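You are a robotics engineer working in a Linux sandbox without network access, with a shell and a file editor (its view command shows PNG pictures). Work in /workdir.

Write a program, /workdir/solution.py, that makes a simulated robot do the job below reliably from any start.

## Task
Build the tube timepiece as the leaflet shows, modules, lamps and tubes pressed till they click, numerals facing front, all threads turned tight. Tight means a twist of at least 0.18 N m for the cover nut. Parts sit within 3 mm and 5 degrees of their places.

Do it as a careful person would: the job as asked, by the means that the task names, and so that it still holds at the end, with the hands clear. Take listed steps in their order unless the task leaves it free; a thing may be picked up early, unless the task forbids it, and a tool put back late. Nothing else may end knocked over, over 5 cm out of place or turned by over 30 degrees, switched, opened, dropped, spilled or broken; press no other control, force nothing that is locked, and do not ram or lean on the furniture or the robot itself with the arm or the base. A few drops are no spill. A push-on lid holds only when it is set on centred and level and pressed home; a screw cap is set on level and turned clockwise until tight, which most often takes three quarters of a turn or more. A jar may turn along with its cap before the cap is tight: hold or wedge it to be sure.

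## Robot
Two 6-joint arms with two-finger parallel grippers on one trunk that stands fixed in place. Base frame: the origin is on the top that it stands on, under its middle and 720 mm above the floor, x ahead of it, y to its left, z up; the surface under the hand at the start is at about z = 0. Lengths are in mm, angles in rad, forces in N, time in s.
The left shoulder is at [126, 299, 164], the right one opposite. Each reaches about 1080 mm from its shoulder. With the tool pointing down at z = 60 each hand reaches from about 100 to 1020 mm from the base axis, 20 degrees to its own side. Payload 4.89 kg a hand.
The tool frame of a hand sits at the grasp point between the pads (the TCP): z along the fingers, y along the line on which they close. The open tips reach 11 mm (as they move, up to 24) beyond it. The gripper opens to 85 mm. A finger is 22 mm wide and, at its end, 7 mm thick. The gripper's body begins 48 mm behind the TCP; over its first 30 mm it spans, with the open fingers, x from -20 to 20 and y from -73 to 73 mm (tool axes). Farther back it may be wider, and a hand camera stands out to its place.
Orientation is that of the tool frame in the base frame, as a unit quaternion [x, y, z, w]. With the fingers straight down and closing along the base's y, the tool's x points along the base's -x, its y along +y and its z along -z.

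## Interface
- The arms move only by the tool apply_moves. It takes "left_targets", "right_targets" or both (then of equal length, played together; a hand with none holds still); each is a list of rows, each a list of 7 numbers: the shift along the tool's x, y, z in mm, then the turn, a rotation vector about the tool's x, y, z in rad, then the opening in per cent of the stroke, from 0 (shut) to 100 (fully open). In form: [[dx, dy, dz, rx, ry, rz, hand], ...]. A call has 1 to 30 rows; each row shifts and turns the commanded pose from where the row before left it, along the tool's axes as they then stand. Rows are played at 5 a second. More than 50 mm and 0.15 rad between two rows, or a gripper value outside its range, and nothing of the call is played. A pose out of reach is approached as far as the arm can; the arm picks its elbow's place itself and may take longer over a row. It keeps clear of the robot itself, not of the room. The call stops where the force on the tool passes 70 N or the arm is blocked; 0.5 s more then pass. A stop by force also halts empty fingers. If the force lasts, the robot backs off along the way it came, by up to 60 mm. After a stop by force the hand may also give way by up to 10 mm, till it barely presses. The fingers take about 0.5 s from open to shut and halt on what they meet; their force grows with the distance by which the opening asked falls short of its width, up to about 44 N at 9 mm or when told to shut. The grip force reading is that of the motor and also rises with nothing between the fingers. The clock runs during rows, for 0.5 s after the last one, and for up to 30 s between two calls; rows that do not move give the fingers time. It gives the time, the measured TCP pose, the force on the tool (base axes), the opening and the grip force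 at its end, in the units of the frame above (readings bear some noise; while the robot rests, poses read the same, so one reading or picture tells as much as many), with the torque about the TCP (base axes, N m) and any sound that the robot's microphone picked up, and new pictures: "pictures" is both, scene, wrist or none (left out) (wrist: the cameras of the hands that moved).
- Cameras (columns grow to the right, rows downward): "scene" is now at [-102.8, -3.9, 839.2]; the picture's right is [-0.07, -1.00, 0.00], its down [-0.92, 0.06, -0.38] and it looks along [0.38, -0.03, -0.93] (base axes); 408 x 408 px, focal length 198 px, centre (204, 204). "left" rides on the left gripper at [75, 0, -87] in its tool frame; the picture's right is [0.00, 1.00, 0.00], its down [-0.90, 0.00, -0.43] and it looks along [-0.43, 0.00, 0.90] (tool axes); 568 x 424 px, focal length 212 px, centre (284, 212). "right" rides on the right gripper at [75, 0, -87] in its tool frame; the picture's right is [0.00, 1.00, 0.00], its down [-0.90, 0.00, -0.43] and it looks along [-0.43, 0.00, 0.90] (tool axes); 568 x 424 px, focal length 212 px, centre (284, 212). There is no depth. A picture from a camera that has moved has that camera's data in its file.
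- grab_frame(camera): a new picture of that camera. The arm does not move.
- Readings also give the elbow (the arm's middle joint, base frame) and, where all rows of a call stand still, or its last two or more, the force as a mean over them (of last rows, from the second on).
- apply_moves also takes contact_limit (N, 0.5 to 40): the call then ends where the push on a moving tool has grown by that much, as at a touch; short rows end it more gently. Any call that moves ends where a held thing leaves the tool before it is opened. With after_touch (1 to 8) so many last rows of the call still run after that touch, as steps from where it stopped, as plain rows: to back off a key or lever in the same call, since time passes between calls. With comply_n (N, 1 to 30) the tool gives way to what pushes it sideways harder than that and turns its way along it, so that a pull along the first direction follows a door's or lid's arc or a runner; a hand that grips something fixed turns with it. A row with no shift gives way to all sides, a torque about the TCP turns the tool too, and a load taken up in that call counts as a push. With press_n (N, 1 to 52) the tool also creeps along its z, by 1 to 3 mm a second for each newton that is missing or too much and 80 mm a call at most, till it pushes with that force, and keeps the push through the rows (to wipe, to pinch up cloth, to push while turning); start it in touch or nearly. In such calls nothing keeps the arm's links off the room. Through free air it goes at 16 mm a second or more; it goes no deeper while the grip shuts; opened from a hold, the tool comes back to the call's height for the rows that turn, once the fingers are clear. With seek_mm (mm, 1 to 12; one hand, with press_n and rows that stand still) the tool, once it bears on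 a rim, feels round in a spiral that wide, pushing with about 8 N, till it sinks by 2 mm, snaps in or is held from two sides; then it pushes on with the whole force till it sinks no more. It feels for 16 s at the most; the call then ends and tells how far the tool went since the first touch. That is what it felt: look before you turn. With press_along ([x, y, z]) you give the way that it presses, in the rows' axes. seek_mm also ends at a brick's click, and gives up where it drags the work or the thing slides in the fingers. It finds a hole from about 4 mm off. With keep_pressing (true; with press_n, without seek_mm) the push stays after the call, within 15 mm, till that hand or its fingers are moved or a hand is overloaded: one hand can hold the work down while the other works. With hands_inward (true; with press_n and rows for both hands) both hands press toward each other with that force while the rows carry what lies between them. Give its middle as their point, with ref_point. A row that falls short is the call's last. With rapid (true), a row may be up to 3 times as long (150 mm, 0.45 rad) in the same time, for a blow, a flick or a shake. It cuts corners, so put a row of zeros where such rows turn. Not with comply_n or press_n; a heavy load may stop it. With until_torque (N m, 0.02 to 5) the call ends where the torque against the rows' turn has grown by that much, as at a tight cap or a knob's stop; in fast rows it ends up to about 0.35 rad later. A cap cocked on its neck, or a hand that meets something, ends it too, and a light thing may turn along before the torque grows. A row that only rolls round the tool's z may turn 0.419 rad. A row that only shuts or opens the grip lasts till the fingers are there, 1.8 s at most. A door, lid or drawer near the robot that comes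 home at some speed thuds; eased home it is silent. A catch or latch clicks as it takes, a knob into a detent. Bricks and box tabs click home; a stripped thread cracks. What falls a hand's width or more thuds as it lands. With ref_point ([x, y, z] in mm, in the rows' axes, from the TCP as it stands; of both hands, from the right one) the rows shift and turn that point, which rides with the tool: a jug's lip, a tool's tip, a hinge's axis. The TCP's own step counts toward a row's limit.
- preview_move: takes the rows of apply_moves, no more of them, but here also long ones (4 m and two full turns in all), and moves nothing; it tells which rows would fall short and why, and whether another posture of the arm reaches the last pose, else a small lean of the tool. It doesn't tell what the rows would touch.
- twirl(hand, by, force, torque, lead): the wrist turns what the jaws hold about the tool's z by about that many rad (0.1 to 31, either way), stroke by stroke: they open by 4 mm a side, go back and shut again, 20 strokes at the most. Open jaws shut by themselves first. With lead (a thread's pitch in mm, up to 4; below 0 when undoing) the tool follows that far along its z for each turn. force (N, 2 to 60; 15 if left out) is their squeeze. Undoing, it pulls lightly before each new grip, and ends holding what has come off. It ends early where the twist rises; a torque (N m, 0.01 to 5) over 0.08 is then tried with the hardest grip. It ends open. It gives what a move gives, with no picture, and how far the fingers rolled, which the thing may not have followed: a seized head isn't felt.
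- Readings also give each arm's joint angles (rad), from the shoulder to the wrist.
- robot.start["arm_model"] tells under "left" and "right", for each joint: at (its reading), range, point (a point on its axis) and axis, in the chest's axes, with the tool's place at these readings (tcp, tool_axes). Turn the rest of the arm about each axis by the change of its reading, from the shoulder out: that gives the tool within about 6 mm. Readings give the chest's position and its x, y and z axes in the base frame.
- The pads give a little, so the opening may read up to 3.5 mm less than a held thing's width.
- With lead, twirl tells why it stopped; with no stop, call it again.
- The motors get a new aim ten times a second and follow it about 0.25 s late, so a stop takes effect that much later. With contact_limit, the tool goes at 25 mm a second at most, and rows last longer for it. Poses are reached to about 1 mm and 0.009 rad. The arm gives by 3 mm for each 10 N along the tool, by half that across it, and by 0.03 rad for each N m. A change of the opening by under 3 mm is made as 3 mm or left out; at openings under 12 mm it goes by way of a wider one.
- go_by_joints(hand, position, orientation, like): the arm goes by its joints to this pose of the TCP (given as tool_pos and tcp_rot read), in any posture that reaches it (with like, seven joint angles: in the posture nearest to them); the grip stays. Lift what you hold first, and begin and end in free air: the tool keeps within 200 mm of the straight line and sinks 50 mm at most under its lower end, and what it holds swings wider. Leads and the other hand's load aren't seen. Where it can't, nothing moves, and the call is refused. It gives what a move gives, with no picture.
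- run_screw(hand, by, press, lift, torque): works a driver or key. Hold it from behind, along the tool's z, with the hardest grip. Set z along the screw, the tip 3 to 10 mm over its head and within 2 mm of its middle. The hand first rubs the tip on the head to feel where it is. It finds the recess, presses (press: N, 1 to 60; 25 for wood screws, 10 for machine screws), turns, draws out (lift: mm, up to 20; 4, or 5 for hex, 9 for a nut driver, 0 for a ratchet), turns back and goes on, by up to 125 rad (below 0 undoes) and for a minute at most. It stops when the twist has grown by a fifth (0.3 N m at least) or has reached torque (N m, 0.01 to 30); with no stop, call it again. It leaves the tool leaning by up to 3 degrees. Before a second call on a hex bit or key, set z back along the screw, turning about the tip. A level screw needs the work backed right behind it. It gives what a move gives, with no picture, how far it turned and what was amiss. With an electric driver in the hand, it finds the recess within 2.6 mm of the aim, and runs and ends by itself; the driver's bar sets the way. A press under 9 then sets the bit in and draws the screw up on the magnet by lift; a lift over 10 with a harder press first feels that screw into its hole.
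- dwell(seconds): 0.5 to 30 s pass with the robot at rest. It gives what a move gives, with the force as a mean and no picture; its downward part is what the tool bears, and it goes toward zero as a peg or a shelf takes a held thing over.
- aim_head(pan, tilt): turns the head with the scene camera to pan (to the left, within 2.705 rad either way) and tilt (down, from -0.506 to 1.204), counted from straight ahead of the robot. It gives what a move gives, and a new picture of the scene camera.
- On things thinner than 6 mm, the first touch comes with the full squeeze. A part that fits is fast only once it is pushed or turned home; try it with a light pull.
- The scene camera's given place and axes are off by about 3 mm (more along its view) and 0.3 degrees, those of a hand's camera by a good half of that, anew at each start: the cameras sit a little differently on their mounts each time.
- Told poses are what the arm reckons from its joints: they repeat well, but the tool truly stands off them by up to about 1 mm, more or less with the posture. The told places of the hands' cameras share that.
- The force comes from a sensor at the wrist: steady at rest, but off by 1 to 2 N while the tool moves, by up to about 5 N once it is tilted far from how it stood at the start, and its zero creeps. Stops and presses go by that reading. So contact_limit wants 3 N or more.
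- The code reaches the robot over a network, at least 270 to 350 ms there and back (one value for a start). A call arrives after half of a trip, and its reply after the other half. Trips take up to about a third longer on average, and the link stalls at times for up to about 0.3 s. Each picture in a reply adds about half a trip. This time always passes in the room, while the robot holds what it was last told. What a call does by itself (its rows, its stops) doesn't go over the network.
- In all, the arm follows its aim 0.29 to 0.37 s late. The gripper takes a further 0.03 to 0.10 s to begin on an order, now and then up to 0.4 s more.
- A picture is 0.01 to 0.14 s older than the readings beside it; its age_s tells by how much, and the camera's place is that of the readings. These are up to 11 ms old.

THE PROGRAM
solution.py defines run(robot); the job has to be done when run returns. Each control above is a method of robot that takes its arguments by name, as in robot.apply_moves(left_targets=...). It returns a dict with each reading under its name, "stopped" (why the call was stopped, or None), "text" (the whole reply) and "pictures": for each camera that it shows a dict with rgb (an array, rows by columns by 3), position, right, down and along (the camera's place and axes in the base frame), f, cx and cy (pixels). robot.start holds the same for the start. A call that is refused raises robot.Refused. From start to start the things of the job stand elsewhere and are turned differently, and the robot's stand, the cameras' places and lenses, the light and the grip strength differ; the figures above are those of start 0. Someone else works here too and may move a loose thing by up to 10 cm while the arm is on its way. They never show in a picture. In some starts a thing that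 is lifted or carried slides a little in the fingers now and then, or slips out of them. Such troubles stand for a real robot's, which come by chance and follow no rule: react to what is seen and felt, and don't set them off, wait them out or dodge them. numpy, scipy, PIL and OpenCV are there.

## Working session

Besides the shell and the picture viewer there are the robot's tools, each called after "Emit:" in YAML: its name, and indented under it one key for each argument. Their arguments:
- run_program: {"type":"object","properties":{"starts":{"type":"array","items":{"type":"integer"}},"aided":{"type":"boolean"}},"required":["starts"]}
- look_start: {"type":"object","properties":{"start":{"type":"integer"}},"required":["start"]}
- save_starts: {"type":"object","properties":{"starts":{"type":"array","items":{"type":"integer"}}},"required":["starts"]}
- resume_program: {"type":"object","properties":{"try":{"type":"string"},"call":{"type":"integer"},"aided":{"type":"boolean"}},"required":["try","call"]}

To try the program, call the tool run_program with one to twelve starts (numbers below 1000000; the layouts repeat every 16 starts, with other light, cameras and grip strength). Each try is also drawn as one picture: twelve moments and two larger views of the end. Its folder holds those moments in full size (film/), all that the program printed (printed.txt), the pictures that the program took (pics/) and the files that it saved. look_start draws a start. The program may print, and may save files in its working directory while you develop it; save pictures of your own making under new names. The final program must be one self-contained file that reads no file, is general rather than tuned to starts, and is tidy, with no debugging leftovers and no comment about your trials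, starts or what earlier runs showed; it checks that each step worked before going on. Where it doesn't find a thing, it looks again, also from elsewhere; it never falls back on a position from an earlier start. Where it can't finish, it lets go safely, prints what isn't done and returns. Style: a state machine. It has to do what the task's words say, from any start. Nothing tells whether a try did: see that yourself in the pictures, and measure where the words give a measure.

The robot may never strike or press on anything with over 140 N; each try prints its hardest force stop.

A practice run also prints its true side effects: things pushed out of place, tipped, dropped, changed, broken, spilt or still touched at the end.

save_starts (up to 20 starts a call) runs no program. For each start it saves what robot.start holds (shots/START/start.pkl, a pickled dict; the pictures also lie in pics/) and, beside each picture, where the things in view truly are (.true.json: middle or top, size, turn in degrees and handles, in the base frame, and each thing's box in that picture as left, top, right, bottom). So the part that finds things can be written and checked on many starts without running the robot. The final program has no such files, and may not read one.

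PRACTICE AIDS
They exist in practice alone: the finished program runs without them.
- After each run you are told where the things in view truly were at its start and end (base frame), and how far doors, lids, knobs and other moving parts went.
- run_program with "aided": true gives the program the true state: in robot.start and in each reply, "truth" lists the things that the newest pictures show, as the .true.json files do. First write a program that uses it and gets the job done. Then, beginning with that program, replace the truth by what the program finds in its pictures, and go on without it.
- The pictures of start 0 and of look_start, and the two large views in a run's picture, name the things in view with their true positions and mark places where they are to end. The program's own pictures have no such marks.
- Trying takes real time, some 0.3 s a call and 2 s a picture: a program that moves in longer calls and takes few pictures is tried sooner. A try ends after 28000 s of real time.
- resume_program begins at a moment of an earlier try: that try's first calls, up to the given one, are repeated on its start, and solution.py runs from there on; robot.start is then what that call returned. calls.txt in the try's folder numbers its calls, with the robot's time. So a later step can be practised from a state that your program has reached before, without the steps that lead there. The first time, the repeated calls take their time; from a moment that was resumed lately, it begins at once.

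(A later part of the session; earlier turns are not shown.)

```bash
cd /workdir && wc -l src/* && ls dev | head -80 && cat mk.sh
```

```text
    77 src/a_head.py
    85 src/b_arm.py
   216 src/c_space.py
   159 src/d_body.py
   276 src/e_see.py
   178 src/f_kit.py
   261 src/g_find.py
   189 src/h_grasp.py
   134 src/i_chart.py
   180 src/j_cell.py
   688 src/k_build.py
  2443 total
base.py
c1.py
c2.py
c3.py
c4.py
c5.py
c6.py
c7.py
d1.py
d2.py
ds.py
dsum.py
e1.py
e10.py
e11.py
e12.py
e13.py
e14.py
e15.py
e16.py
e17.py
e18.py
e19.py
e2.py
e20.py
e21.py
e22.py
e23.py
e3.py
e30.py
e31.py
e32.py
e4.py
e5.py
e6.py
e7.py
e8.py
e9.py
ed.py
f1.py
g1.py
g2.py
g3.py
g4.py
g5.py
geo.py
gfit.py
h1.py
h2.py
h3.py
h4.py
h5.py
hb.pkl
hb.py
hb2.py
hb3.py
hb4.py
k1.py
kin0.py
layouts.py
lib.py
m1.py
ms.py
oldprims.py
p1.py
p2.py
p3.py
p4.py
p5.py
prevfit.py
r.py
rs.py
s1.py
shots.py
show.py
t1.py
t10.py
t11.py
t12.py
t13.py
#!/bin/sh
# usage: mk.sh [experiment.py]  -> solution.py from the library parts and an experiment; alone, without the #D lines
cd /workdir
if [ $# = 0 ]; then cat src/[a-z]_*.py | grep -v '#D$' > solution.py; else cat src/[a-z]_*.py "$@" > solution.py; fi
python3 -c "import ast;ast.parse(open('solution.py').read())"
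```

```bash
cd /workdir && cat src/i_chart.py
```

```text
class Chart:
    """What is known of the bench and of the things on it."""

    def __init__(self, bench):
        self.bench, self.things, self.floor = bench, [], TALLEST
        self.load = self.held = None

    def all_of(self, kind):
        return [thing for thing in self.things if thing.kind is kind]

    def loose(self, *kinds):
        return [thing for thing in self.apart_from() if thing.kind in kinds and not thing.seated]

    def apart_from(self, *things):
        return [thing for thing in self.things if thing not in things and thing is not self.load]

    @property
    def plinth(self):
        return self.all_of(PLINTH)[0]

    @property
    def load_points(self):
        """Points that fill the part in hand, in the tool's frame; None if the hand is empty."""
        return carry(self.held, self.load.kind.points) if self.load else None

    def searches(self, views, *without):
        return [Search(view, self.bench, self.apart_from(*without)) for view in views]

    def judge(self, views, thing, free=False):
        return judge(self.searches(views, thing), thing.kind, thing.frame, solids_of(self.apart_from(thing)), free)

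    def measure(self, host, view, afresh=False):
        """Brings the plinth or the holder, with all that sits on it, to where a view shows it, if it shows well.

        Afresh it is looked for all over the view. Else the holder goes by its holes, as shadows blur its outline.
        """
        solids = solids_of([thing for thing in self.things if thing is not host], glass=True)
        frame = upright(*host.frame[:2, 3], 0, yaw_of(host.frame))
        frame, share = (find_again(view, self.bench, host.kind, frame, solids) if afresh
                        else home_in([view], PLINTH if host.kind is PLINTH else HOLDER_HOLES, frame, LEVEL, solids))
        print('      host %.2f'%share,(frame-host.frame)[:3,3],'%.1f'%wrap(yaw_of(frame)-yaw_of(host.frame)),'afresh'*afresh)  #D
        if share > SURE:
            change, host.touched = frame @ inverse(host.frame), False
            for thing in self.things:
                if thing is host or thing.seated and host.kind is PLINTH:
                    thing.frame = change @ thing.frame

    def free_slots(self, kind, *without):
        """The places in the holder in which no part of this kind is known to stand."""
        slots = [holder.frame @ pose(slot) for holder in self.all_of(TUBE_HOLDER) for slot in SLOTS[kind]]
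        parts = [thing for thing in self.apart_from(*without) if thing.kind is kind]
        return [slot for slot in slots if all(distance(slot, part.frame) > 20 for part in parts)]

    def best_of(self, views, kind, frames):
        """The thing that comes of the rough pose that fits best, which is also tried further along its length."""
        searches, solids = self.searches(views), solids_of(self.apart_from())
        best = max((judge(searches, kind, frame, solids) for frame in frames), key=lambda thing: thing.merit)
        others = [judge(searches, kind, best.frame @ pose(x * X), solids) for x in (-26, -13, -5, 5, 13, 26)]
        return max(best, *others, key=lambda thing: thing.merit)

    def rests(self, thing):
        """Whether a thing touches the bench or something on it, without reaching into it."""
        points = carry(thing.frame, thing.kind.points)
        return -3.8 < np.minimum(Clutter(solids_of(self.apart_from())).distances(points), points[:, 2]).min() < 6

    def find_cover(self, views):
        """The cover: level on its rest or on the bench, or else aslant on whatever it has fallen on."""
        searches = self.searches(views)
        slabs = [find_slab(searches, COVER, self.bench, level) for level in (REST_TOP, 0)]
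        covers = [self.best_of(views, COVER, [slab.frame for slab in slabs])]
        if not self.floor:
            slabs += [find_slab(searches, COVER, self.bench, level) for level in (24, 40)]
            tilts = [turn(Y, pitch) for pitch in (0, 14, -14)] + [turn(X, roll) for roll in (40, -40, 80, -80)]
            best = fit_dark(searches, [slab.frame @ tilt for slab in slabs for tilt in tilts])[0]
            covers += [judge(searches, COVER, frame, solids_of(self.apart_from()), free=True)
                       for frame in fit_dark(searches, [best @ pose(x * X) for x in (0, 13, -13, 26, -26)])[:2]]
        cover = max(covers, key=lambda thing: thing.merit * self.rests(thing))
        for level in (0, REST_TOP):
            if lean_of(cover.frame) < 1.3 and abs(cover.frame[2, 3] - level) < 3:
                cover.frame = upright(*cover.frame[:2, 3], level, yaw_of(cover.frame))
        print('      cover %.2f'%cover.merit,cover.middle.round(),'y%.0f t%.0f'%(yaw_of(cover.frame),lean_of(cover.frame)))  #D
        return [cover] if cover.merit > 0.52 and self.rests(cover) else []

    def find_tube_holder(self, views):
        """The holder and its tubes. Each place counts as filled until a closer look shows otherwise."""
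        rough = find_slab(self.searches(views), TUBE_HOLDER, self.bench).frame
        full = self.best_of(views, FULL_HOLDER, [rough, spun(rough, 180)])
        tubes = [Thing(TUBE, full.frame @ pose(slot)) for slot in SLOTS[TUBE]]
        return [replace(full, kind=TUBE_HOLDER), *tubes] if full.merit > SURE else []

    def find_module_holder(self, views):
        """The holder, from the modules that stand in it, or else from its own colour."""
        holders = [self.judge(views, Thing(MODULE_HOLDER, thing.frame @ inverse(pose(SLOTS[thing.kind][0]))))
                   for thing in self.loose(*MODULES) if abs(thing.frame[2, 3] - SUNK) < 1 and lean_of(thing.frame) < 5]
        if holders:
            return [max(holders, key=lambda holder: holder.merit)]
        holder = self.best_of(views, MODULE_HOLDER, [find_slab(self.searches(views), MODULE_HOLDER, self.bench).frame])
        return [holder] if holder.merit > 0.55 else []

    def find(self, views, kind, near=None, within_mm=np.inf):
        """Things of a kind that the views show and that are not on the chart.

        Tubes are looked for outside of their holder only near a given place.
        """
        if kind is COVER:
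            return self.find_cover(views)
        if kind is TUBE:
            tubes = [self.judge(views, Thing(TUBE, slot)) for slot in self.free_slots(TUBE)]
            tubes = [tube for tube in tubes if tube.merit > SURE]
            if tubes or near is None:
                return tubes
        return find_parts(views, self.bench, self.apart_from(), kind, near, within_mm)

    def revise(self, views):
        """Forgets the loose parts that the views show to be gone, and notes the missing things that they show."""
        for thing in self.loose(*KIT):
            if max(sight_of(view, thing, solids_of(self.apart_from(thing))) for view in views) > 0.5:
                if self.judge(views, thing).merit < FAINT:
                    print(f'the {thing.kind.name} is no longer where it was')
                    self.things.remove(thing)
        if not self.all_of(TUBE_HOLDER):
            self.things += self.find_tube_holder(views)
        for kind in (COVER, TUBE, *MODULES, NUT, LAMP, SPACER):
            missing = KIT[kind] - len(self.all_of(kind))
            for thing in self.find(views, kind)[:missing] if missing else ():
                self.note(thing)

    def note(self, thing):
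        """Puts a part on the chart, and with the cover its rest."""
        self.things.append(thing)
        if thing.kind is COVER and abs(thing.frame[2, 3] - REST_TOP) < 1 and not self.all_of(COVER_REST):
            self.things.append(Thing(COVER_REST, shifted(thing.frame, -REST_TOP * Z)))
```

```bash
cd /workdir && cat src/k_build.py | sed -n 1,360p
```

```text
# ---------------------------------------------------------------- the state machine

PECKS = [np.zeros(3), np.zeros(3), *[reach * carry(turn(Z, angle), X) for reach, step in ((0.9, 60), (1.8, 45))
                        for angle in range(0, 360, step)]]
SNAPPING = (*MODULES, LAMP, TUBE)
TIGHT, PATIENCE, OVER_WALL = 0.28, 330, 335


def aim_for(held, place, level=False):
    """The pose on the arm's grid that brings a held part to a place. A slight lean makes up for the grid."""
    tool = place @ inverse(held)
    if level:
        turned = turn(Z, yaw_of(tool @ DOWN)) @ DOWN
        return on_grid(shifted(turned, place[:3, 3] - carry(turned, held[:3, 3])))
    point, lever = np.round(tool[:3, 3]), place[:3, 3] - tool[:3, 3]
    lean = np.cross(lever, (tool[:3, 3] - point) * (1, 1, 0)) / (lever @ lever)
    return pose(point, Rotation.from_rotvec(lean).as_matrix() @ tool[:3, :3])


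class Builder:
    """Each state is a method that does one step and returns the next state.

    The part in work is the thing. It goes to a seat on the plinth or, where no hold brings it there, to a
    spare place in its holder or on the mat to be taken anew. It is engaged once it is in its socket.
    Each step, and each setback all the more, wears the patience down; each part that is seated restores it.
    """

    def __init__(self, robot):
        self.cell = Cell(robot)
        self.open = list(range(len(SEATS)))
        self.thing = self.grasp = self.host = self.taken = self.hint = None
        self.patience, self.pecks, self.setbacks, self.engaged, self.failed = PATIENCE, 0, 0, False, []

    @property
    def arm(self):
        return self.cell.arm

    @property
    def chart(self):
        return self.cell.chart

    @property
    def kind(self):
        return SEATS[self.open[0]][0]

    @property
    def seat(self):
        """The number of the seat to which the part is going, or None if it goes to a spare place."""
        if self.host is not self.chart.plinth:
            return None
        return min(self.open, key=lambda seat: distance(SEATS[seat][1], self.grasp.seat))

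    @property
    def place(self):
        """Where the part in hand is to go."""
        return self.host.frame @ self.grasp.seat if self.host else self.grasp.seat

    @property
    def height(self):
        """How far the part in hand is above its place."""
        return (self.arm.measured @ self.chart.held - self.place)[2, 3]

    def run(self):
        state = self.prepare
        while state and self.patience > 0:
            self.patience -= 1
            state = self.attempt(state, self.recover)
        for state in (self.carry_away, self.put_down, self.stand_up):
            self.attempt(state)
        if self.open:
            print('Not done:', ', '.join(SEATS[seat][0].name for seat in self.open))

    def attempt(self, state, otherwise=None):
        try:
            return state()
        except (Trouble, self.cell.robot.Refused) as trouble:
            print(f'{state.__name__}: {trouble}')
            self.patience -= 20
            return otherwise

    # Finding the kit

    def prepare(self):
        """Stands both arms up, and finds the bench and the plinth with the scene camera."""
        cell = self.cell
        bench = find_mat([cell.overview(0.0)]) or find_mat([cell.overview(pan) for pan in (-0.6, 0.6)])
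        if bench is None:
            raise Trouble('the mat does not show')
        cell.chart = Chart(bench)
        for arm in cell.arms.values():
            if arm.aim[2, 3] < OVER_WALL:
                arm.feel(shifted(arm.aim, (OVER_WALL + 1 - arm.aim[2, 3]) * Z), 10, 5)
        for hand in HANDS:
            cell.park(hand)
        view = cell.overview(0.0)
        cell.chart.bench = bench = find_mat([view]) or bench
        view.balance(bench, [])
        cell.chart.things.append(find_slab([Search(view, bench, [])], PLINTH, bench))
        return self.survey

    def survey(self):
        """Calibrates both hand cameras on the plinth and charts the bench."""
        bench, shots = self.chart.bench, []
        for hand in ('left', 'right'):
            shots += self.cell.calibrate(hand)
            for y in bench.left - 110 - 260 * np.arange(4):
                if (y > 0) == (hand == 'left'):
                    shots.append(self.cell.look_at((bench.far - 170, y, 0), WIDE, 10, hands=[hand]))
        views = [self.cell.view(shot) for shot in shots if shot]
        self.chart.revise(views)
        self.chart.things += self.chart.find_module_holder(views)
        self.chart.floor = 0
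        return self.choose

    def choose(self):
        """Picks the next part in the leaflet's order."""
        if not self.open:
            return None
        loose = self.chart.loose(self.kind)
        if not loose:
            return self.search
        self.thing = min(loose, key=lambda thing: (thing.bottom < 20, thing.middle[0]))
        return self.locate

    def search(self):
        """Looks for a missing part: round where it was last seen, then all over the bench."""
        chart, bench, known, eyes = self.chart, self.chart.bench, self.chart.loose(self.kind), []
        hint = chart.plinth.middle if self.hint is None else self.hint
        spots = lattice((130, bench.far - 110), bench.left - 50 - 180 * np.arange(6), [0])
        for spot in [hint * (1, 1, 0)] * 2 + sorted(spots, key=lambda spot: np.linalg.norm(spot - hint)):
            shot = self.cell.look_at(spot, 240, 20, eyes)
            if shot:
                eyes.append(shot.picture['position'])
                view = self.cell.view(shot)
                chart.revise([view])
                if self.kind is TUBE and len(chart.all_of(TUBE)) < KIT[TUBE]:
                    chart.things += chart.find([view], TUBE, spot)[:1]
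                if any(thing not in known for thing in chart.loose(self.kind)):
                    return self.choose
        self.patience -= 70
        raise Trouble(f'no {self.kind.name} is to be seen')

    def locate(self):
        """Measures from two sides how the chosen part lies."""
        chart, thing, views = self.chart, self.thing, []
        self.hint = thing.middle
        if thing.kind is TUBE and lean_of(thing.frame) < 5:
            return self.read_tube if thing.bottom < 20 else self.plan
        for _ in range(2):
            shot = self.cell.look_at(thing.middle, NEAR, 28, [view.eye for view in views])
            views += [self.cell.view(shot)] if shot else []
        if not views:
            raise Trouble(f'no view of the {thing.kind.name}')
        chart.things.remove(thing)
        found = chart.find(views, thing.kind, thing.middle, 40)
        again = chart.judge(views, thing, free=lean_of(thing.frame) > 5)
        print('      again %.2f'%again.merit)  #D
        if not found and again.merit > 0.65:
            found = [again]
        if found:
            self.thing = min(found, key=lambda other: np.linalg.norm(other.middle - thing.middle))
            if thing.kind in MODULES:
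                free = chart.judge(views, self.thing, free=True)
                print('      level %.2f free %.2f lean %.0f'%(self.thing.merit,free.merit,lean_of(free.frame)))  #D
                if free.merit > self.thing.merit + 0.05 or lean_of(self.thing.frame) > 5:
                    self.thing = free
            chart.note(self.thing)
        elif again.merit > FAINT:
            self.failed.append(thing.frame)
            if self.stubborn:
                chart.note(thing)
                return self.plan_rough
        chart.revise(views)
        return self.plan if self.thing in chart.things else self.choose

    def read_tube(self):
        """Measures where the chosen tube stands and which way its numeral faces."""
        chart, tube = self.chart, self.thing
        tube.frame = upright(*tube.frame[:2, 3], SUNK, yaw_of(tube.frame))
        for side in yaw_of(tube.frame) - 90 + np.array([0, 50, -50, 110, -110, 180]):
            shot = self.cell.look_at(carry(tube.frame, 11 * Z), NEAR, 42, side=side)
            if shot:
                view = self.cell.view(shot)
                chart.revise([view])
                if tube not in chart.things:
                    return self.choose
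                tube.frame = chart.judge([view], tube).frame
                frame = read_mark(view, tube.frame, solids_of(chart.apart_from(tube), glass=True))
                if frame is not None:
                    tube.frame = frame
                    return self.plan
        return self.plan_turn

    # Taking a part

    def open_seats(self):
        """The plinth, and the poses in which the chosen part may sit on it, each with a cost."""
        kind, plinth = self.thing.kind, self.chart.plinth
        step = 360 if kind is TUBE else kind.period or 15
        return plinth, [(0, frame) for seat in self.open if SEATS[seat][0] is kind
                        for frame in turned(plinth.frame @ SEATS[seat][1], step)]

    def spare_places(self):
        """Where else the chosen part can stand, and on what: in its holder if it has pins, else on the mat.

        It may be let go from a little higher. One that lies on its back may be turned only so far that it topples.
        The cover may also go back on its rest.
        """
        thing, kind, holders = self.thing, self.thing.kind, self.chart.all_of(TUBE_HOLDER)
        if holders and kind in (LAMP, TUBE):
            return holders[0], [(12 * drop, frame) for drop in (0, 2.5) for slot in self.chart.free_slots(kind, thing)
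                                for frame in turned(shifted(slot, drop * Z), 15)]
        spots, lean = turned(pose(self.free_spot()), 30), lean_of(thing.frame)
        tips = [tip for tip, least in ((35, 90), (65, 120), (113, 168)) if lean > least and kind is not COVER]
        places = [(30 + 2 * abs(tip) + 6 * drop, shifted(spot @ kind.lying(tip), drop * Z))
                  for tip in (0, *tips, *np.negative(tips)) for drop in (0, 4, 7.5) for spot in spots]
        rests = [shifted(rest.frame, REST_TOP * Z) for rest in self.chart.all_of(COVER_REST) if kind is COVER]
        return None, [(0, frame) for rest in rests for frame in turned(rest, 180)] + self.roomy(places)

    def roomy(self, places):
        """Those places at which the chosen part keeps clear of other things, the dearer the less it does."""
        clutter = Clutter(solids_of(self.chart.apart_from(self.thing), glass=True))
        bodies = [carry(frame, self.thing.kind.points) for _, frame in places]
        rooms = [min(clutter.distances(body).min(), self.chart.bench.clearance(body, 0 * body[:, 0])) for body in bodies]
        return [(cost + 3 * max(25 - room, 0), frame) for (cost, frame), room in zip(places, rooms) if room > 3]

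    def better_lies(self):
        """Poses on a free spot in which the chosen part lies as it does now, best such that it can be stood up."""
        thing, (_, places) = self.thing, self.spare_places()
        lie = shifted(thing.frame, 2 * Z - np.append(thing.middle[:2], thing.bottom))
        frames = [spot @ lie for spot in turned(pose(self.free_spot()), 45)]
        grasps = [best_grasp(self.planners(), Thing(thing.kind, frame), places, None, self.arm.hand) for frame in frames]
        return None, self.roomy([(grasp.cost if grasp else 300, frame) for grasp, frame in zip(grasps, frames)])

    def slides(self):
        """Poses to which the cover can be slid without reaching into anything, the roomier the cheaper."""
        thing, clutter = self.thing, Clutter(solids_of(self.chart.apart_from(self.thing), glass=True))
        body, options = carry(thing.frame, COVER.points), []
        for step in lattice(range(-40, 41, 10), range(-40, 41, 10), [0]):
            rooms = np.array([clutter.distances(body + share * step) for share in (0, 1 / 3, 2 / 3, 1)])
            if step @ step > 400 and self.chart.bench.clearance(body + step, 0 * body[:, 0]) > 5:
                cramp = np.maximum(30 - rooms[-1], 0).mean() + 3 * (min(rooms[0].min(), 1) - min(rooms.min(), 1))
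                options.append((20 * cramp + np.linalg.norm(step) / 2, shifted(thing.frame, step)))
        return None, options

    @property
    def stubborn(self):
        """Whether two tries at the chosen part have failed where it lies, outside of its holder."""
        thing = self.thing
        in_holder = thing.kind in SLOTS and lean_of(thing.frame) < 5 and abs(thing.frame[2, 3] - SUNK) < 1.5
        return not in_holder and sum(np.linalg.norm(miss[:2, 3] - thing.middle[:2]) < 40 for miss in self.failed) > 1

    def planners(self):
        return {hand: self.cell.planner(hand, self.thing) for hand in HANDS}

    def choose_grasp(self, host, seats, ways=holds):
        """Takes on the best way to bring the chosen part to one of the seats. Returns whether there is one."""
        grasp = best_grasp(self.planners(), self.thing, seats, self.plinth_if(host), self.arm.hand, self.failed, ways)
        if grasp:
            self.grasp = grasp
            self.head_for(host, grasp.seat)
        return bool(grasp)

    def plinth_if(self, host):
        return host.frame if host is self.chart.plinth else None

    def head_for(self, host, seat):
        self.host, self.grasp.seat = host, inverse(host.frame) @ seat if host else seat

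    def plan(self):
        """Chooses the hand, the hold and the seat."""
        thing, (plinth, seats) = self.thing, self.open_seats()
        nearest = min(seats, key=lambda seat: distance(seat[1], thing.frame) + angle_between(seat[1], thing.frame) / 99)
        self.engaged = bool(lean_of(thing.frame) < 10
                            and np.all(np.abs(nearest[1] - thing.frame)[:3, 3] < (2.2, 2.2, thing.kind.entry)))
        if self.stubborn and not self.engaged:
            return self.plan_rough
        unread = thing.kind is TUBE and lean_of(thing.frame) > 5
        if not unread and self.choose_grasp(plinth, [nearest] if self.engaged else seats):
            return self.fetch
        self.engaged = False
        return self.plan_detour

    def plan_detour(self):
        """Chooses how to set a part down elsewhere, when no hold brings it to its seat."""
        (plinth, seats), (host, places) = self.open_seats(), self.spare_places()
        onward = list(leading_on(self.planners(), self.thing.kind, places, seats, plinth.frame))
        if self.choose_grasp(host, onward) or self.choose_grasp(host, places) or self.choose_grasp(*self.better_lies()):
            return self.fetch
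        return self.plan_rough

    def plan_rough(self):
        """Chooses how to catch a part that lies awkwardly and move it to a free spot, or how to slide the cover."""
        places, ways = (self.slides, touches) if self.thing.kind is COVER else (self.better_lies, rough_holds)
        if not self.choose_grasp(*places(), ways):
            raise Trouble(f'no way to take the {self.thing.kind.name}')
        return self.fetch

    def plan_turn(self):
        """Chooses how to turn a tube round in its holder, so that its hidden mark comes to light."""
        holder, places = self.spare_places()
        if not self.choose_grasp(holder, [place for place in places if angle_between(place[1], self.thing.frame) > 115]):
            raise Trouble('no way to turn the tube round')
        return self.fetch

    def plan_anew(self):
        """Chooses another place for the part in hand. After two setbacks with this hold, it is a spare place."""
        planner, pinch = self.cell.planner(self.arm.hand), self.grasp.pinch
        for host, seats in [self.open_seats(), self.spare_places()][self.seat is None or self.setbacks > 1:]:
            _, seat = best_seat(planner, self.thing.kind, pinch, self.chart.held, seats, self.plinth_if(host))
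            if seat is not None:
                self.head_for(host, seat)
                self.pecks = 0
                return self.bring
        raise Trouble(f'no place for the {self.thing.kind.name}')

    def free_spot(self):
        """A free spot on the bench near the chosen part that both hands can reach."""
        thing, bench = self.thing, self.chart.bench
        spots = lattice(np.arange(160, bench.far - 70, 15), np.arange(bench.left - MAT_LENGTH, bench.left, 15), [0])
        room = Clutter(solids_of(self.chart.apart_from(thing))).distances(spots + 10 * Z)
        from_arms = np.hypot(spots[:, 0] - SHOULDER[0], np.abs(spots[:, 1]) + SHOULDER[1])
        ease = np.minimum(room, thing.kind.radius + 50) + np.minimum(from_arms, 300)
        ease -= np.maximum(np.abs(spots[:, 1]) - 280, 0)
        return spots[np.argmin(np.linalg.norm(spots - thing.middle, axis=1) - 20 * ease)]

    def fetch(self):
        """Goes over the part, makes sure that the robot accepts the whole way, and looks once more."""
        cell, thing, grasp = self.cell, self.thing, self.grasp
        tool, final = thing.frame @ inverse(grasp.held), self.place @ inverse(grasp.held)
        turns = [] if self.seat is None else working_turns(cell.planner(grasp.hand, thing), thing.kind, final,
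                                                           grasp.pinch.release)
        cell.arms[grasp.hand].opening = grasp.opening
        try:
            cell.go(grasp.hand, *[backed(tool, length, grasp.slanted) for length in (HOVER, HOVER / 2, 0)])
            cell.way(self.arm, [shifted(final, HOVER * Z), final, *[spun(final, angle) for angle in turns]],
                     carry(grasp.held, thing.kind.points), thing)
        except Blocked:
            self.patience -= 4
            return self.plan_rough if grasp.pinch.rough else self.plan_detour if self.seat is None else self.plan
        self.failed.append(tool)
        if not grasp.pinch.rough:
            seen = self.chart.judge([cell.view(cell.shoot())], thing)
            print('      hover',seen.merit,(seen.frame-thing.frame)[:3,3],angle_between(seen.frame,thing.frame))  #D
            if seen.merit < 0.4:
                self.chart.things.remove(thing)
                raise Trouble(f'the {thing.kind.name} is not as it was')
            thing.frame = seen.frame
        return self.take if grasp.pinch.width else self.slide

    def slide(self):
        """Presses lightly on the cover and draws it into the open."""
        arm, grasp = self.arm, self.grasp
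        tool = self.thing.frame @ inverse(grasp.held)
        arm.line(on_grid(shifted(tool, 15 * Z)))
        arm.feel(shifted(tool, -12 * Z))
        arm.push(straight(arm.aim, shifted(arm.aim, (self.place - self.thing.frame)[:3, 3]), 2.5), 5)
        print('      slid',(self.place - self.thing.frame)[:3, 3],arm.force,arm.measured[:3,3])  #D
```

```bash
cd /workdir && cat src/k_build.py | sed -n 360,700p
```

```text
        print('      slid',(self.place - self.thing.frame)[:3, 3],arm.force,arm.measured[:3,3])  #D
        arm.ease()
        return self.release

    def take(self):
        """Closes the fingers on the part and lifts it, unless it sits in its socket already."""
        arm, thing, grasp = self.arm, self.thing, self.grasp
        tool = thing.frame @ inverse(grasp.held)
        arm.line(on_grid(backed(tool, 24, grasp.slanted)))
        arm.settle(arm.aim)
        unloaded = arm.force[2]
        if arm.feel(on_grid(tool), 6, 4):
            if not grasp.pinch.rough:
                raise Trouble(f'the fingers met something on their way to the {thing.kind.name}')
            arm.play([shifted(arm.measured, 3 * Z)])
        arm.grip(0)
        if grasp.pinch.rough:
            grasp.pinch.width = max(arm.gap, 5)
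        if abs(arm.gap - grasp.pinch.width) > 2.5:
            raise Trouble(f'the fingers did not close on the {thing.kind.name}')
        self.chart.load, self.pecks, self.setbacks, arm.heard = thing, 0, 0, []
        self.chart.held = self.taken = pose(carry(inverse(arm.measured), tool[:3, 3]) * (1, 0, 1)) @ grasp.held
        if self.engaged:
            return self.screw if thing.kind is NUT else self.press_home
        start = arm.aim
        loose, clear = (backed(start, rise, True) if grasp.slanted else shifted(start, rise * Z) for rise in (9, HOVER))
        stuck = arm.feel(loose, 12, 3)
        print('      weight %.1f'%(unloaded-arm.force[2]))  #D
        if stuck or unloaded - arm.force[2] > 3.5:
            arm.feel(start, 12)
            self.let_go()
            raise Trouble(f'the {thing.kind.name} does not come free')
        arm.line(clear)
        self.failed.pop()
        return self.bring

    # Setting it in

    def look_past_load(self, from_afar=False):
        """Measures the part in hand, and the plinth or holder that is to take it, in one picture."""
        chart, thing, view = self.chart, self.thing, self.cell.view(self.cell.shoot())
        tool = self.arm.measured
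        pivot = pose(carry(tool @ self.taken, self.grasp.pinch.point), tool[:3, :3])
        thing.frame, share = find_held(view, thing.kind, tool @ self.taken, pivot, from_afar)
        overlap = Search(view, chart.bench, []).overlap(thing.kind, thing.frame)
        print('      load %.2f %.2f'%(share,overlap),(inverse(tool)@thing.frame-self.taken)[:3,3],np.degrees(Rotation.from_matrix((inverse(tool)@thing.frame@inverse(self.taken))[:3,:3]).as_rotvec()).round(1),'gap',self.arm.gap)  #D
        if max(share, overlap) < 0.25:
            raise Trouble(f'the {thing.kind.name} does not show in the fingers')
        chart.held = inverse(tool) @ thing.frame
        self.taken = chart.held if from_afar else self.taken
        if from_afar or self.seat is not None:
            chart.measure(self.host, view)

    def over(self, height, offset=0.0):
        """The hand's pose that holds the part so high over its place."""
        level = self.thing.kind is NUT and self.seat is not None
        return aim_for(self.chart.held, shifted(self.place, height * Z + offset), level)

    def bring(self):
        """Carries the part over its place."""
        try:
            self.cell.go(self.arm.hand, self.over(HOVER), self.over(0))
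        except Blocked:
            self.patience -= 4
            return self.plan_anew
        if not self.host:
            return self.set_down
        self.look_past_load(from_afar=True)
        if self.host.touched:
            return self.review
        return self.align if distance(self.over(HOVER), self.arm.aim) < 6 else self.bring

    def set_down(self):
        """Lowers the part till it stands on the spare spot."""
        if not self.arm.feel(self.over(8), 5, 4):
            self.arm.feel(shifted(self.arm.aim, -16 * Z))
        return self.release

    def align(self):
        """Holds the part just over its socket, and corrects the hand until one picture shows the two in line.

        After a miss it aims a little to the side. A nut is first aimed beside its stud, to learn the stud's height.
        """
        arm, kind = self.arm, self.thing.kind
        offsets = [4 * arm.aim[:3, 1]] * (kind is NUT) + PECKS
        if self.pecks >= len(offsets):
            raise Trouble(f'the {kind.name} does not go in')
        offset, ends = offsets[self.pecks], np.outer((1, -1), X) * (kind.radius - 10) * (kind.period > 0)
        for attempt in range(4):
            tool = self.over(kind.entry + 5, offset)
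            if attempt and np.allclose(tool, arm.aim, atol=0.004):
                break
            if arm.feel(tool, 6, 8):
                raise Trouble(f'the {kind.name} met something above its seat')
            arm.settle(tool)
            self.look_past_load()
            miss = np.abs(carry(arm.measured @ self.chart.held, ends) - carry(self.place, ends) - offset)[:, :2].max()
            print('      miss %.2f'%miss,self.chart.plinth.frame[:3,3],'%.2f'%yaw_of(self.chart.plinth.frame))  #D
            if miss > 6 or self.host.touched:
                return self.bring
            if miss < 0.4 + 0.1 * attempt + 0.6 * (kind is COVER or kind is NUT and not self.pecks):
                break
        return self.set_in

    def set_in(self):
        """Lowers the part till it touches and tries whether it is in. The socket's rim tells its true height."""
        arm, chart, kind = self.arm, self.chart, self.thing.kind
        arm.heard, above, self.host.touched = [], arm.aim, True
        arm.feel(shifted(arm.aim, -(self.height + 1.5) * Z))
        touch, inside, in_earnest = self.height, kind.entry - 1.3 if kind is NUT else 3.5, self.pecks or kind is not NUT
        if in_earnest and touch > 3.5:
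            arm.press(17 if kind in MODULES else 6)
            if kind in MODULES and 0.4 < touch - self.height < 1.2:
                arm.press(25)
        if kind is TUBE and self.seat is not None and self.height > inside:
            self.find_keyway()
        height = self.height
        print('      peck',self.pecks,'touch %.1f height %.1f'%(touch,self.height),arm.force,arm.heard,(arm.measured@self.chart.held-self.place)[:2,3])  #D
        sunk = kind is not NUT and height < touch - (0.9 if kind in MODULES else 3)
        self.engaged = bool(in_earnest and (sunk or height < inside))
        if not self.engaged:
            arm.ease()
            self.engaged = arm.feel(above, 3.5) and kind in MODULES
        if self.engaged and self.seat is None:
            return self.release
        if self.engaged:
            return {NUT: self.screw, TUBE: self.face_front}.get(kind, self.press_home)
        if self.seat is not None:
            rise = np.clip(kind.entry - (touch if kind in MODULES else height), -2.5, 2.5) * above[2, :3]
            self.taken, chart.held = shifted(self.taken, rise), shifted(chart.held, rise)
        self.pecks += 1
        return self.align if self.pecks % 4 else self.bring

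    def turn_under_push(self, degrees, step, **options):
        """Turns the hand counterclockwise while it pushes lightly. Returns whether the twist stopped it."""
        arm, count = self.arm, max(1, round(abs(degrees) / step))
        return arm.push([spun(arm.aim, degrees * row / count) for row in range(1, count + 1)], 4, **options)

    def find_keyway(self):
        """Turns the tube to and fro till its key drops in."""
        for degrees in (SWEEP, -2 * SWEEP):
            self.turn_under_push(degrees, 3, until_torque=0.08)
            if self.height < 3.5:
                return

    def press_home(self):
        """Presses the part down; one that snaps in, ever harder till it clicks."""
        arm, kind = self.arm, self.thing.kind
        for force in (18, 25, 32, 39, 46) if kind in SNAPPING else (6, 6, 9, 12):
            if kind not in SNAPPING and self.height > 2:
                arm.feel(shifted(arm.aim, -(self.height + 1.5) * Z))
            arm.press(force)
            print('      press',force,'height %.1f'%self.height,arm.force,arm.heard)  #D
            if arm.clicked if kind in SNAPPING else self.height < 2:
                arm.ease()
                return self.release
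        arm.ease()
        if kind in MODULES:
            return self.press_board
        raise Trouble(f'the {kind.name} does not go home')

    def press_board(self):
        """Loosens the hold on a module that sticks half way, and presses on its board with the fingertips."""
        arm = self.arm
        arm.grip(self.grasp.pinch.width + 3)
        for force in (10, 20, 30, 40, 50):
            arm.press(force)
            print('      board',force,'height %.1f'%self.height,arm.force,arm.heard)  #D
            if arm.clicked:
                break
        arm.ease()
        if not arm.clicked:
            raise Trouble(f'the {self.thing.kind.name} does not click')
        return self.release

    def face_front(self):
        """Feels for both ends of the tube's play in its keyway and leaves it midway."""
        arm, ends = self.arm, []
        arm.ease()
        start = arm.aim
        for sign in (1, -1):
            arm.play(straight(arm.aim, spun(start, sign * 30), 5, 1.2), until_torque=0.06)
            ends.append(wrap(yaw_of(arm.measured @ inverse(start))))
        print('      ends',np.round(ends,1),arm.heard)  #D
        arm.follow(straight(arm.aim, spun(start, np.mean(ends) if 19 < ends[0] - ends[1] < 32 else 0), 5, 3))
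        arm.settle(arm.aim)
        return self.press_home

    def screw(self):
        """Turns the nut down, stroke by stroke, till it is tight."""
        arm, chart = self.arm, self.chart
        chart.plinth.touched = True
        start, depth, opening = on_grid(arm.aim), self.grasp.held[2, 3], self.grasp.pinch.release
        span = max(stroke(self.cell.planner(arm.hand), start, opening), 2 * STROKE)
        for _ in range(3300 // span + 2):
            if self.turn_under_push(-span, 15, until_torque=0.1):
                for _ in range(12):
                    print('      twist %.2f'%arm.twist,'height %.1f'%self.height)  #D
                    if arm.twist > TIGHT:
                        if self.height > 3.5:
                            raise Trouble('the nut jams before it is down')
                        return self.release
                    self.turn_under_push(-4, 2)
            print('      stroke',span,'height %.1f'%self.height,arm.force,arm.twist)  #D
            level = (arm.measured @ chart.held)[2, 3]
            arm.grip(opening)
            back = wrap(yaw_of(start @ inverse(arm.aim)) - 170) + 170
            arm.play([spun(arm.aim, back * share) for share in np.linspace(0, 1, int(back / 22) + 2)[1:]])
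            arm.settle(pose((*start[:2, 3], round(level + depth)), start[:3, :3]))
            chart.held = shifted(chart.held, ((arm.measured @ chart.held)[2, 3] - level) * Z)
            if abs(arm.grip(0) - self.grasp.pinch.width) > 2.5:
                raise Trouble('the nut came off its stud')
        raise Trouble('the nut does not get tight')

    def release(self):
        """Opens the fingers and draws them off the part."""
        arm, thing = self.arm, self.thing
        thing.frame, thing.seated = self.place, self.seat is not None
        self.let_go()
        if thing.seated:
            return self.check
        self.patience, self.failed = self.patience - 20, []
        return self.locate

    def let_go(self):
        arm = self.arm
        self.chart.load, self.engaged = None, False
        arm.grip(self.grasp.pinch.release)
        arm.line(on_grid(backed(arm.aim, HOVER)))
        arm.settle(arm.aim)

    def check(self):
        """Makes sure that the part has stayed on its seat: by its click if it has one, else by pictures."""
        thing = self.thing
        if not (self.arm.clicked if thing.kind in SNAPPING else self.shows_seated()):
            thing.seated = False
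            raise Trouble(f'the {thing.kind.name} is not on its seat')
        self.open.remove(self.seat)
        self.patience, self.failed, self.cell.shunned = PATIENCE, [], []
        return self.choose

    def shows_seated(self):
        """Whether a look from the plinth's front or back shows the part just where it belongs."""
        chart, thing, plinth = self.chart, self.thing, self.chart.plinth
        for side in (-90, 90):
            shot = self.cell.look_at((2 * thing.middle + plinth.middle) / 3, NEAR, 32, side=yaw_of(plinth.frame) + side)
            if shot:
                view = self.cell.view(shot)
                chart.measure(plinth, view, afresh=True)
                solids = solids_of(chart.apart_from(thing))
                _, share = fit([view], thing.kind, thing.frame, (0.7, 0.7, 0.3, 0, 0, 0.3), solids)
                print('      check %.2f'%share,'z %.1f'%(home_in([view], thing.kind, thing.frame, (.2, .2, 3, 0, 0, 0.2), solids)[0]-thing.frame)[2,3])  #D
                if share > (0.55 if thing.kind is COVER else SURE):
                    return True
        return False

    # Ending, well or not

    def recover(self):
        """Gets the hand clear and takes the work up again where it can."""
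        arm, chart = self.arm, self.chart
        self.cell.shunned, self.setbacks = [], self.setbacks + 1
        if chart is None or chart.floor:
            return self.prepare
        if chart.load and arm.gap < self.grasp.pinch.width - 4:
            self.forget_load()
        if chart.load and self.engaged:
            return self.back_out
        if not chart.load and arm.opening == 0:
            arm.grip(self.grasp.opening)
        if arm.aim[2, 3] < 130:
            arm.feel(on_grid(shifted(arm.aim, 45 * Z)), 10, 4)
        arm.settle(on_grid(arm.aim))
        return self.lay_aside if chart.load and self.setbacks > 3 else self.review

    def forget_load(self):
        """Takes the part off the chart, to be looked for round where the hand has lost it."""
        self.hint = (self.arm.measured @ self.chart.held)[:3, 3]
        self.chart.things.remove(self.thing)
        self.chart.load, self.engaged = None, False

    def review(self):
        """Looks at the plinth, or the holder that is being worked on, to learn whether it has been pushed."""
        chart = self.chart
        self.cell.measure_afresh(self.host if chart.load and self.host else chart.plinth)
        if chart.load:
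            return self.plan_anew if self.setbacks > 1 and self.seat is not None else self.bring
        return self.choose if self.thing in chart.things else self.search

    def lay_aside(self):
        """Puts a part that sits badly in the fingers down on the mat, to find and take it anew."""
        self.carry_away()
        self.hint = (self.arm.measured @ self.chart.held)[:3, 3]
        self.put_down()
        self.chart.things.remove(self.thing)
        return self.search

    def back_out(self):
        """Draws a part that would not go home out of its socket. If it sticks, it is left there and taken anew."""
        arm, thing = self.arm, self.thing
        arm.ease()
        start, height = arm.aim, np.clip(self.height, 0, thing.kind.entry - 1)
        if arm.opening == 0 and not arm.feel(shifted(start, (thing.kind.entry + 5 - self.height) * Z), 3.5):
            self.engaged, self.pecks = False, self.pecks + 1
            return self.align
        arm.feel(start)
        self.let_go()
        self.cell.measure_afresh(self.host)
        thing.frame = shifted(self.place, height * Z)
        return self.plan

    def carry_away(self):
        """Takes a part that is still in hand over a free spot."""
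        arm, chart = self.arm, self.chart
        if chart and chart.load and not self.engaged:
            self.cell.go(arm.hand, shifted(arm.aim, self.free_spot() + HOVER * Z - (arm.aim @ chart.held)[:3, 3]))

    def put_down(self):
        if self.chart and self.chart.load:
            self.arm.feel(shifted(self.arm.aim, -self.arm.aim[2, 3] * Z), 4, 4)
            self.let_go()

    def stand_up(self):
        if self.chart:
            self.cell.park(self.arm.hand)


def run(robot):
    Builder(robot).run()
```

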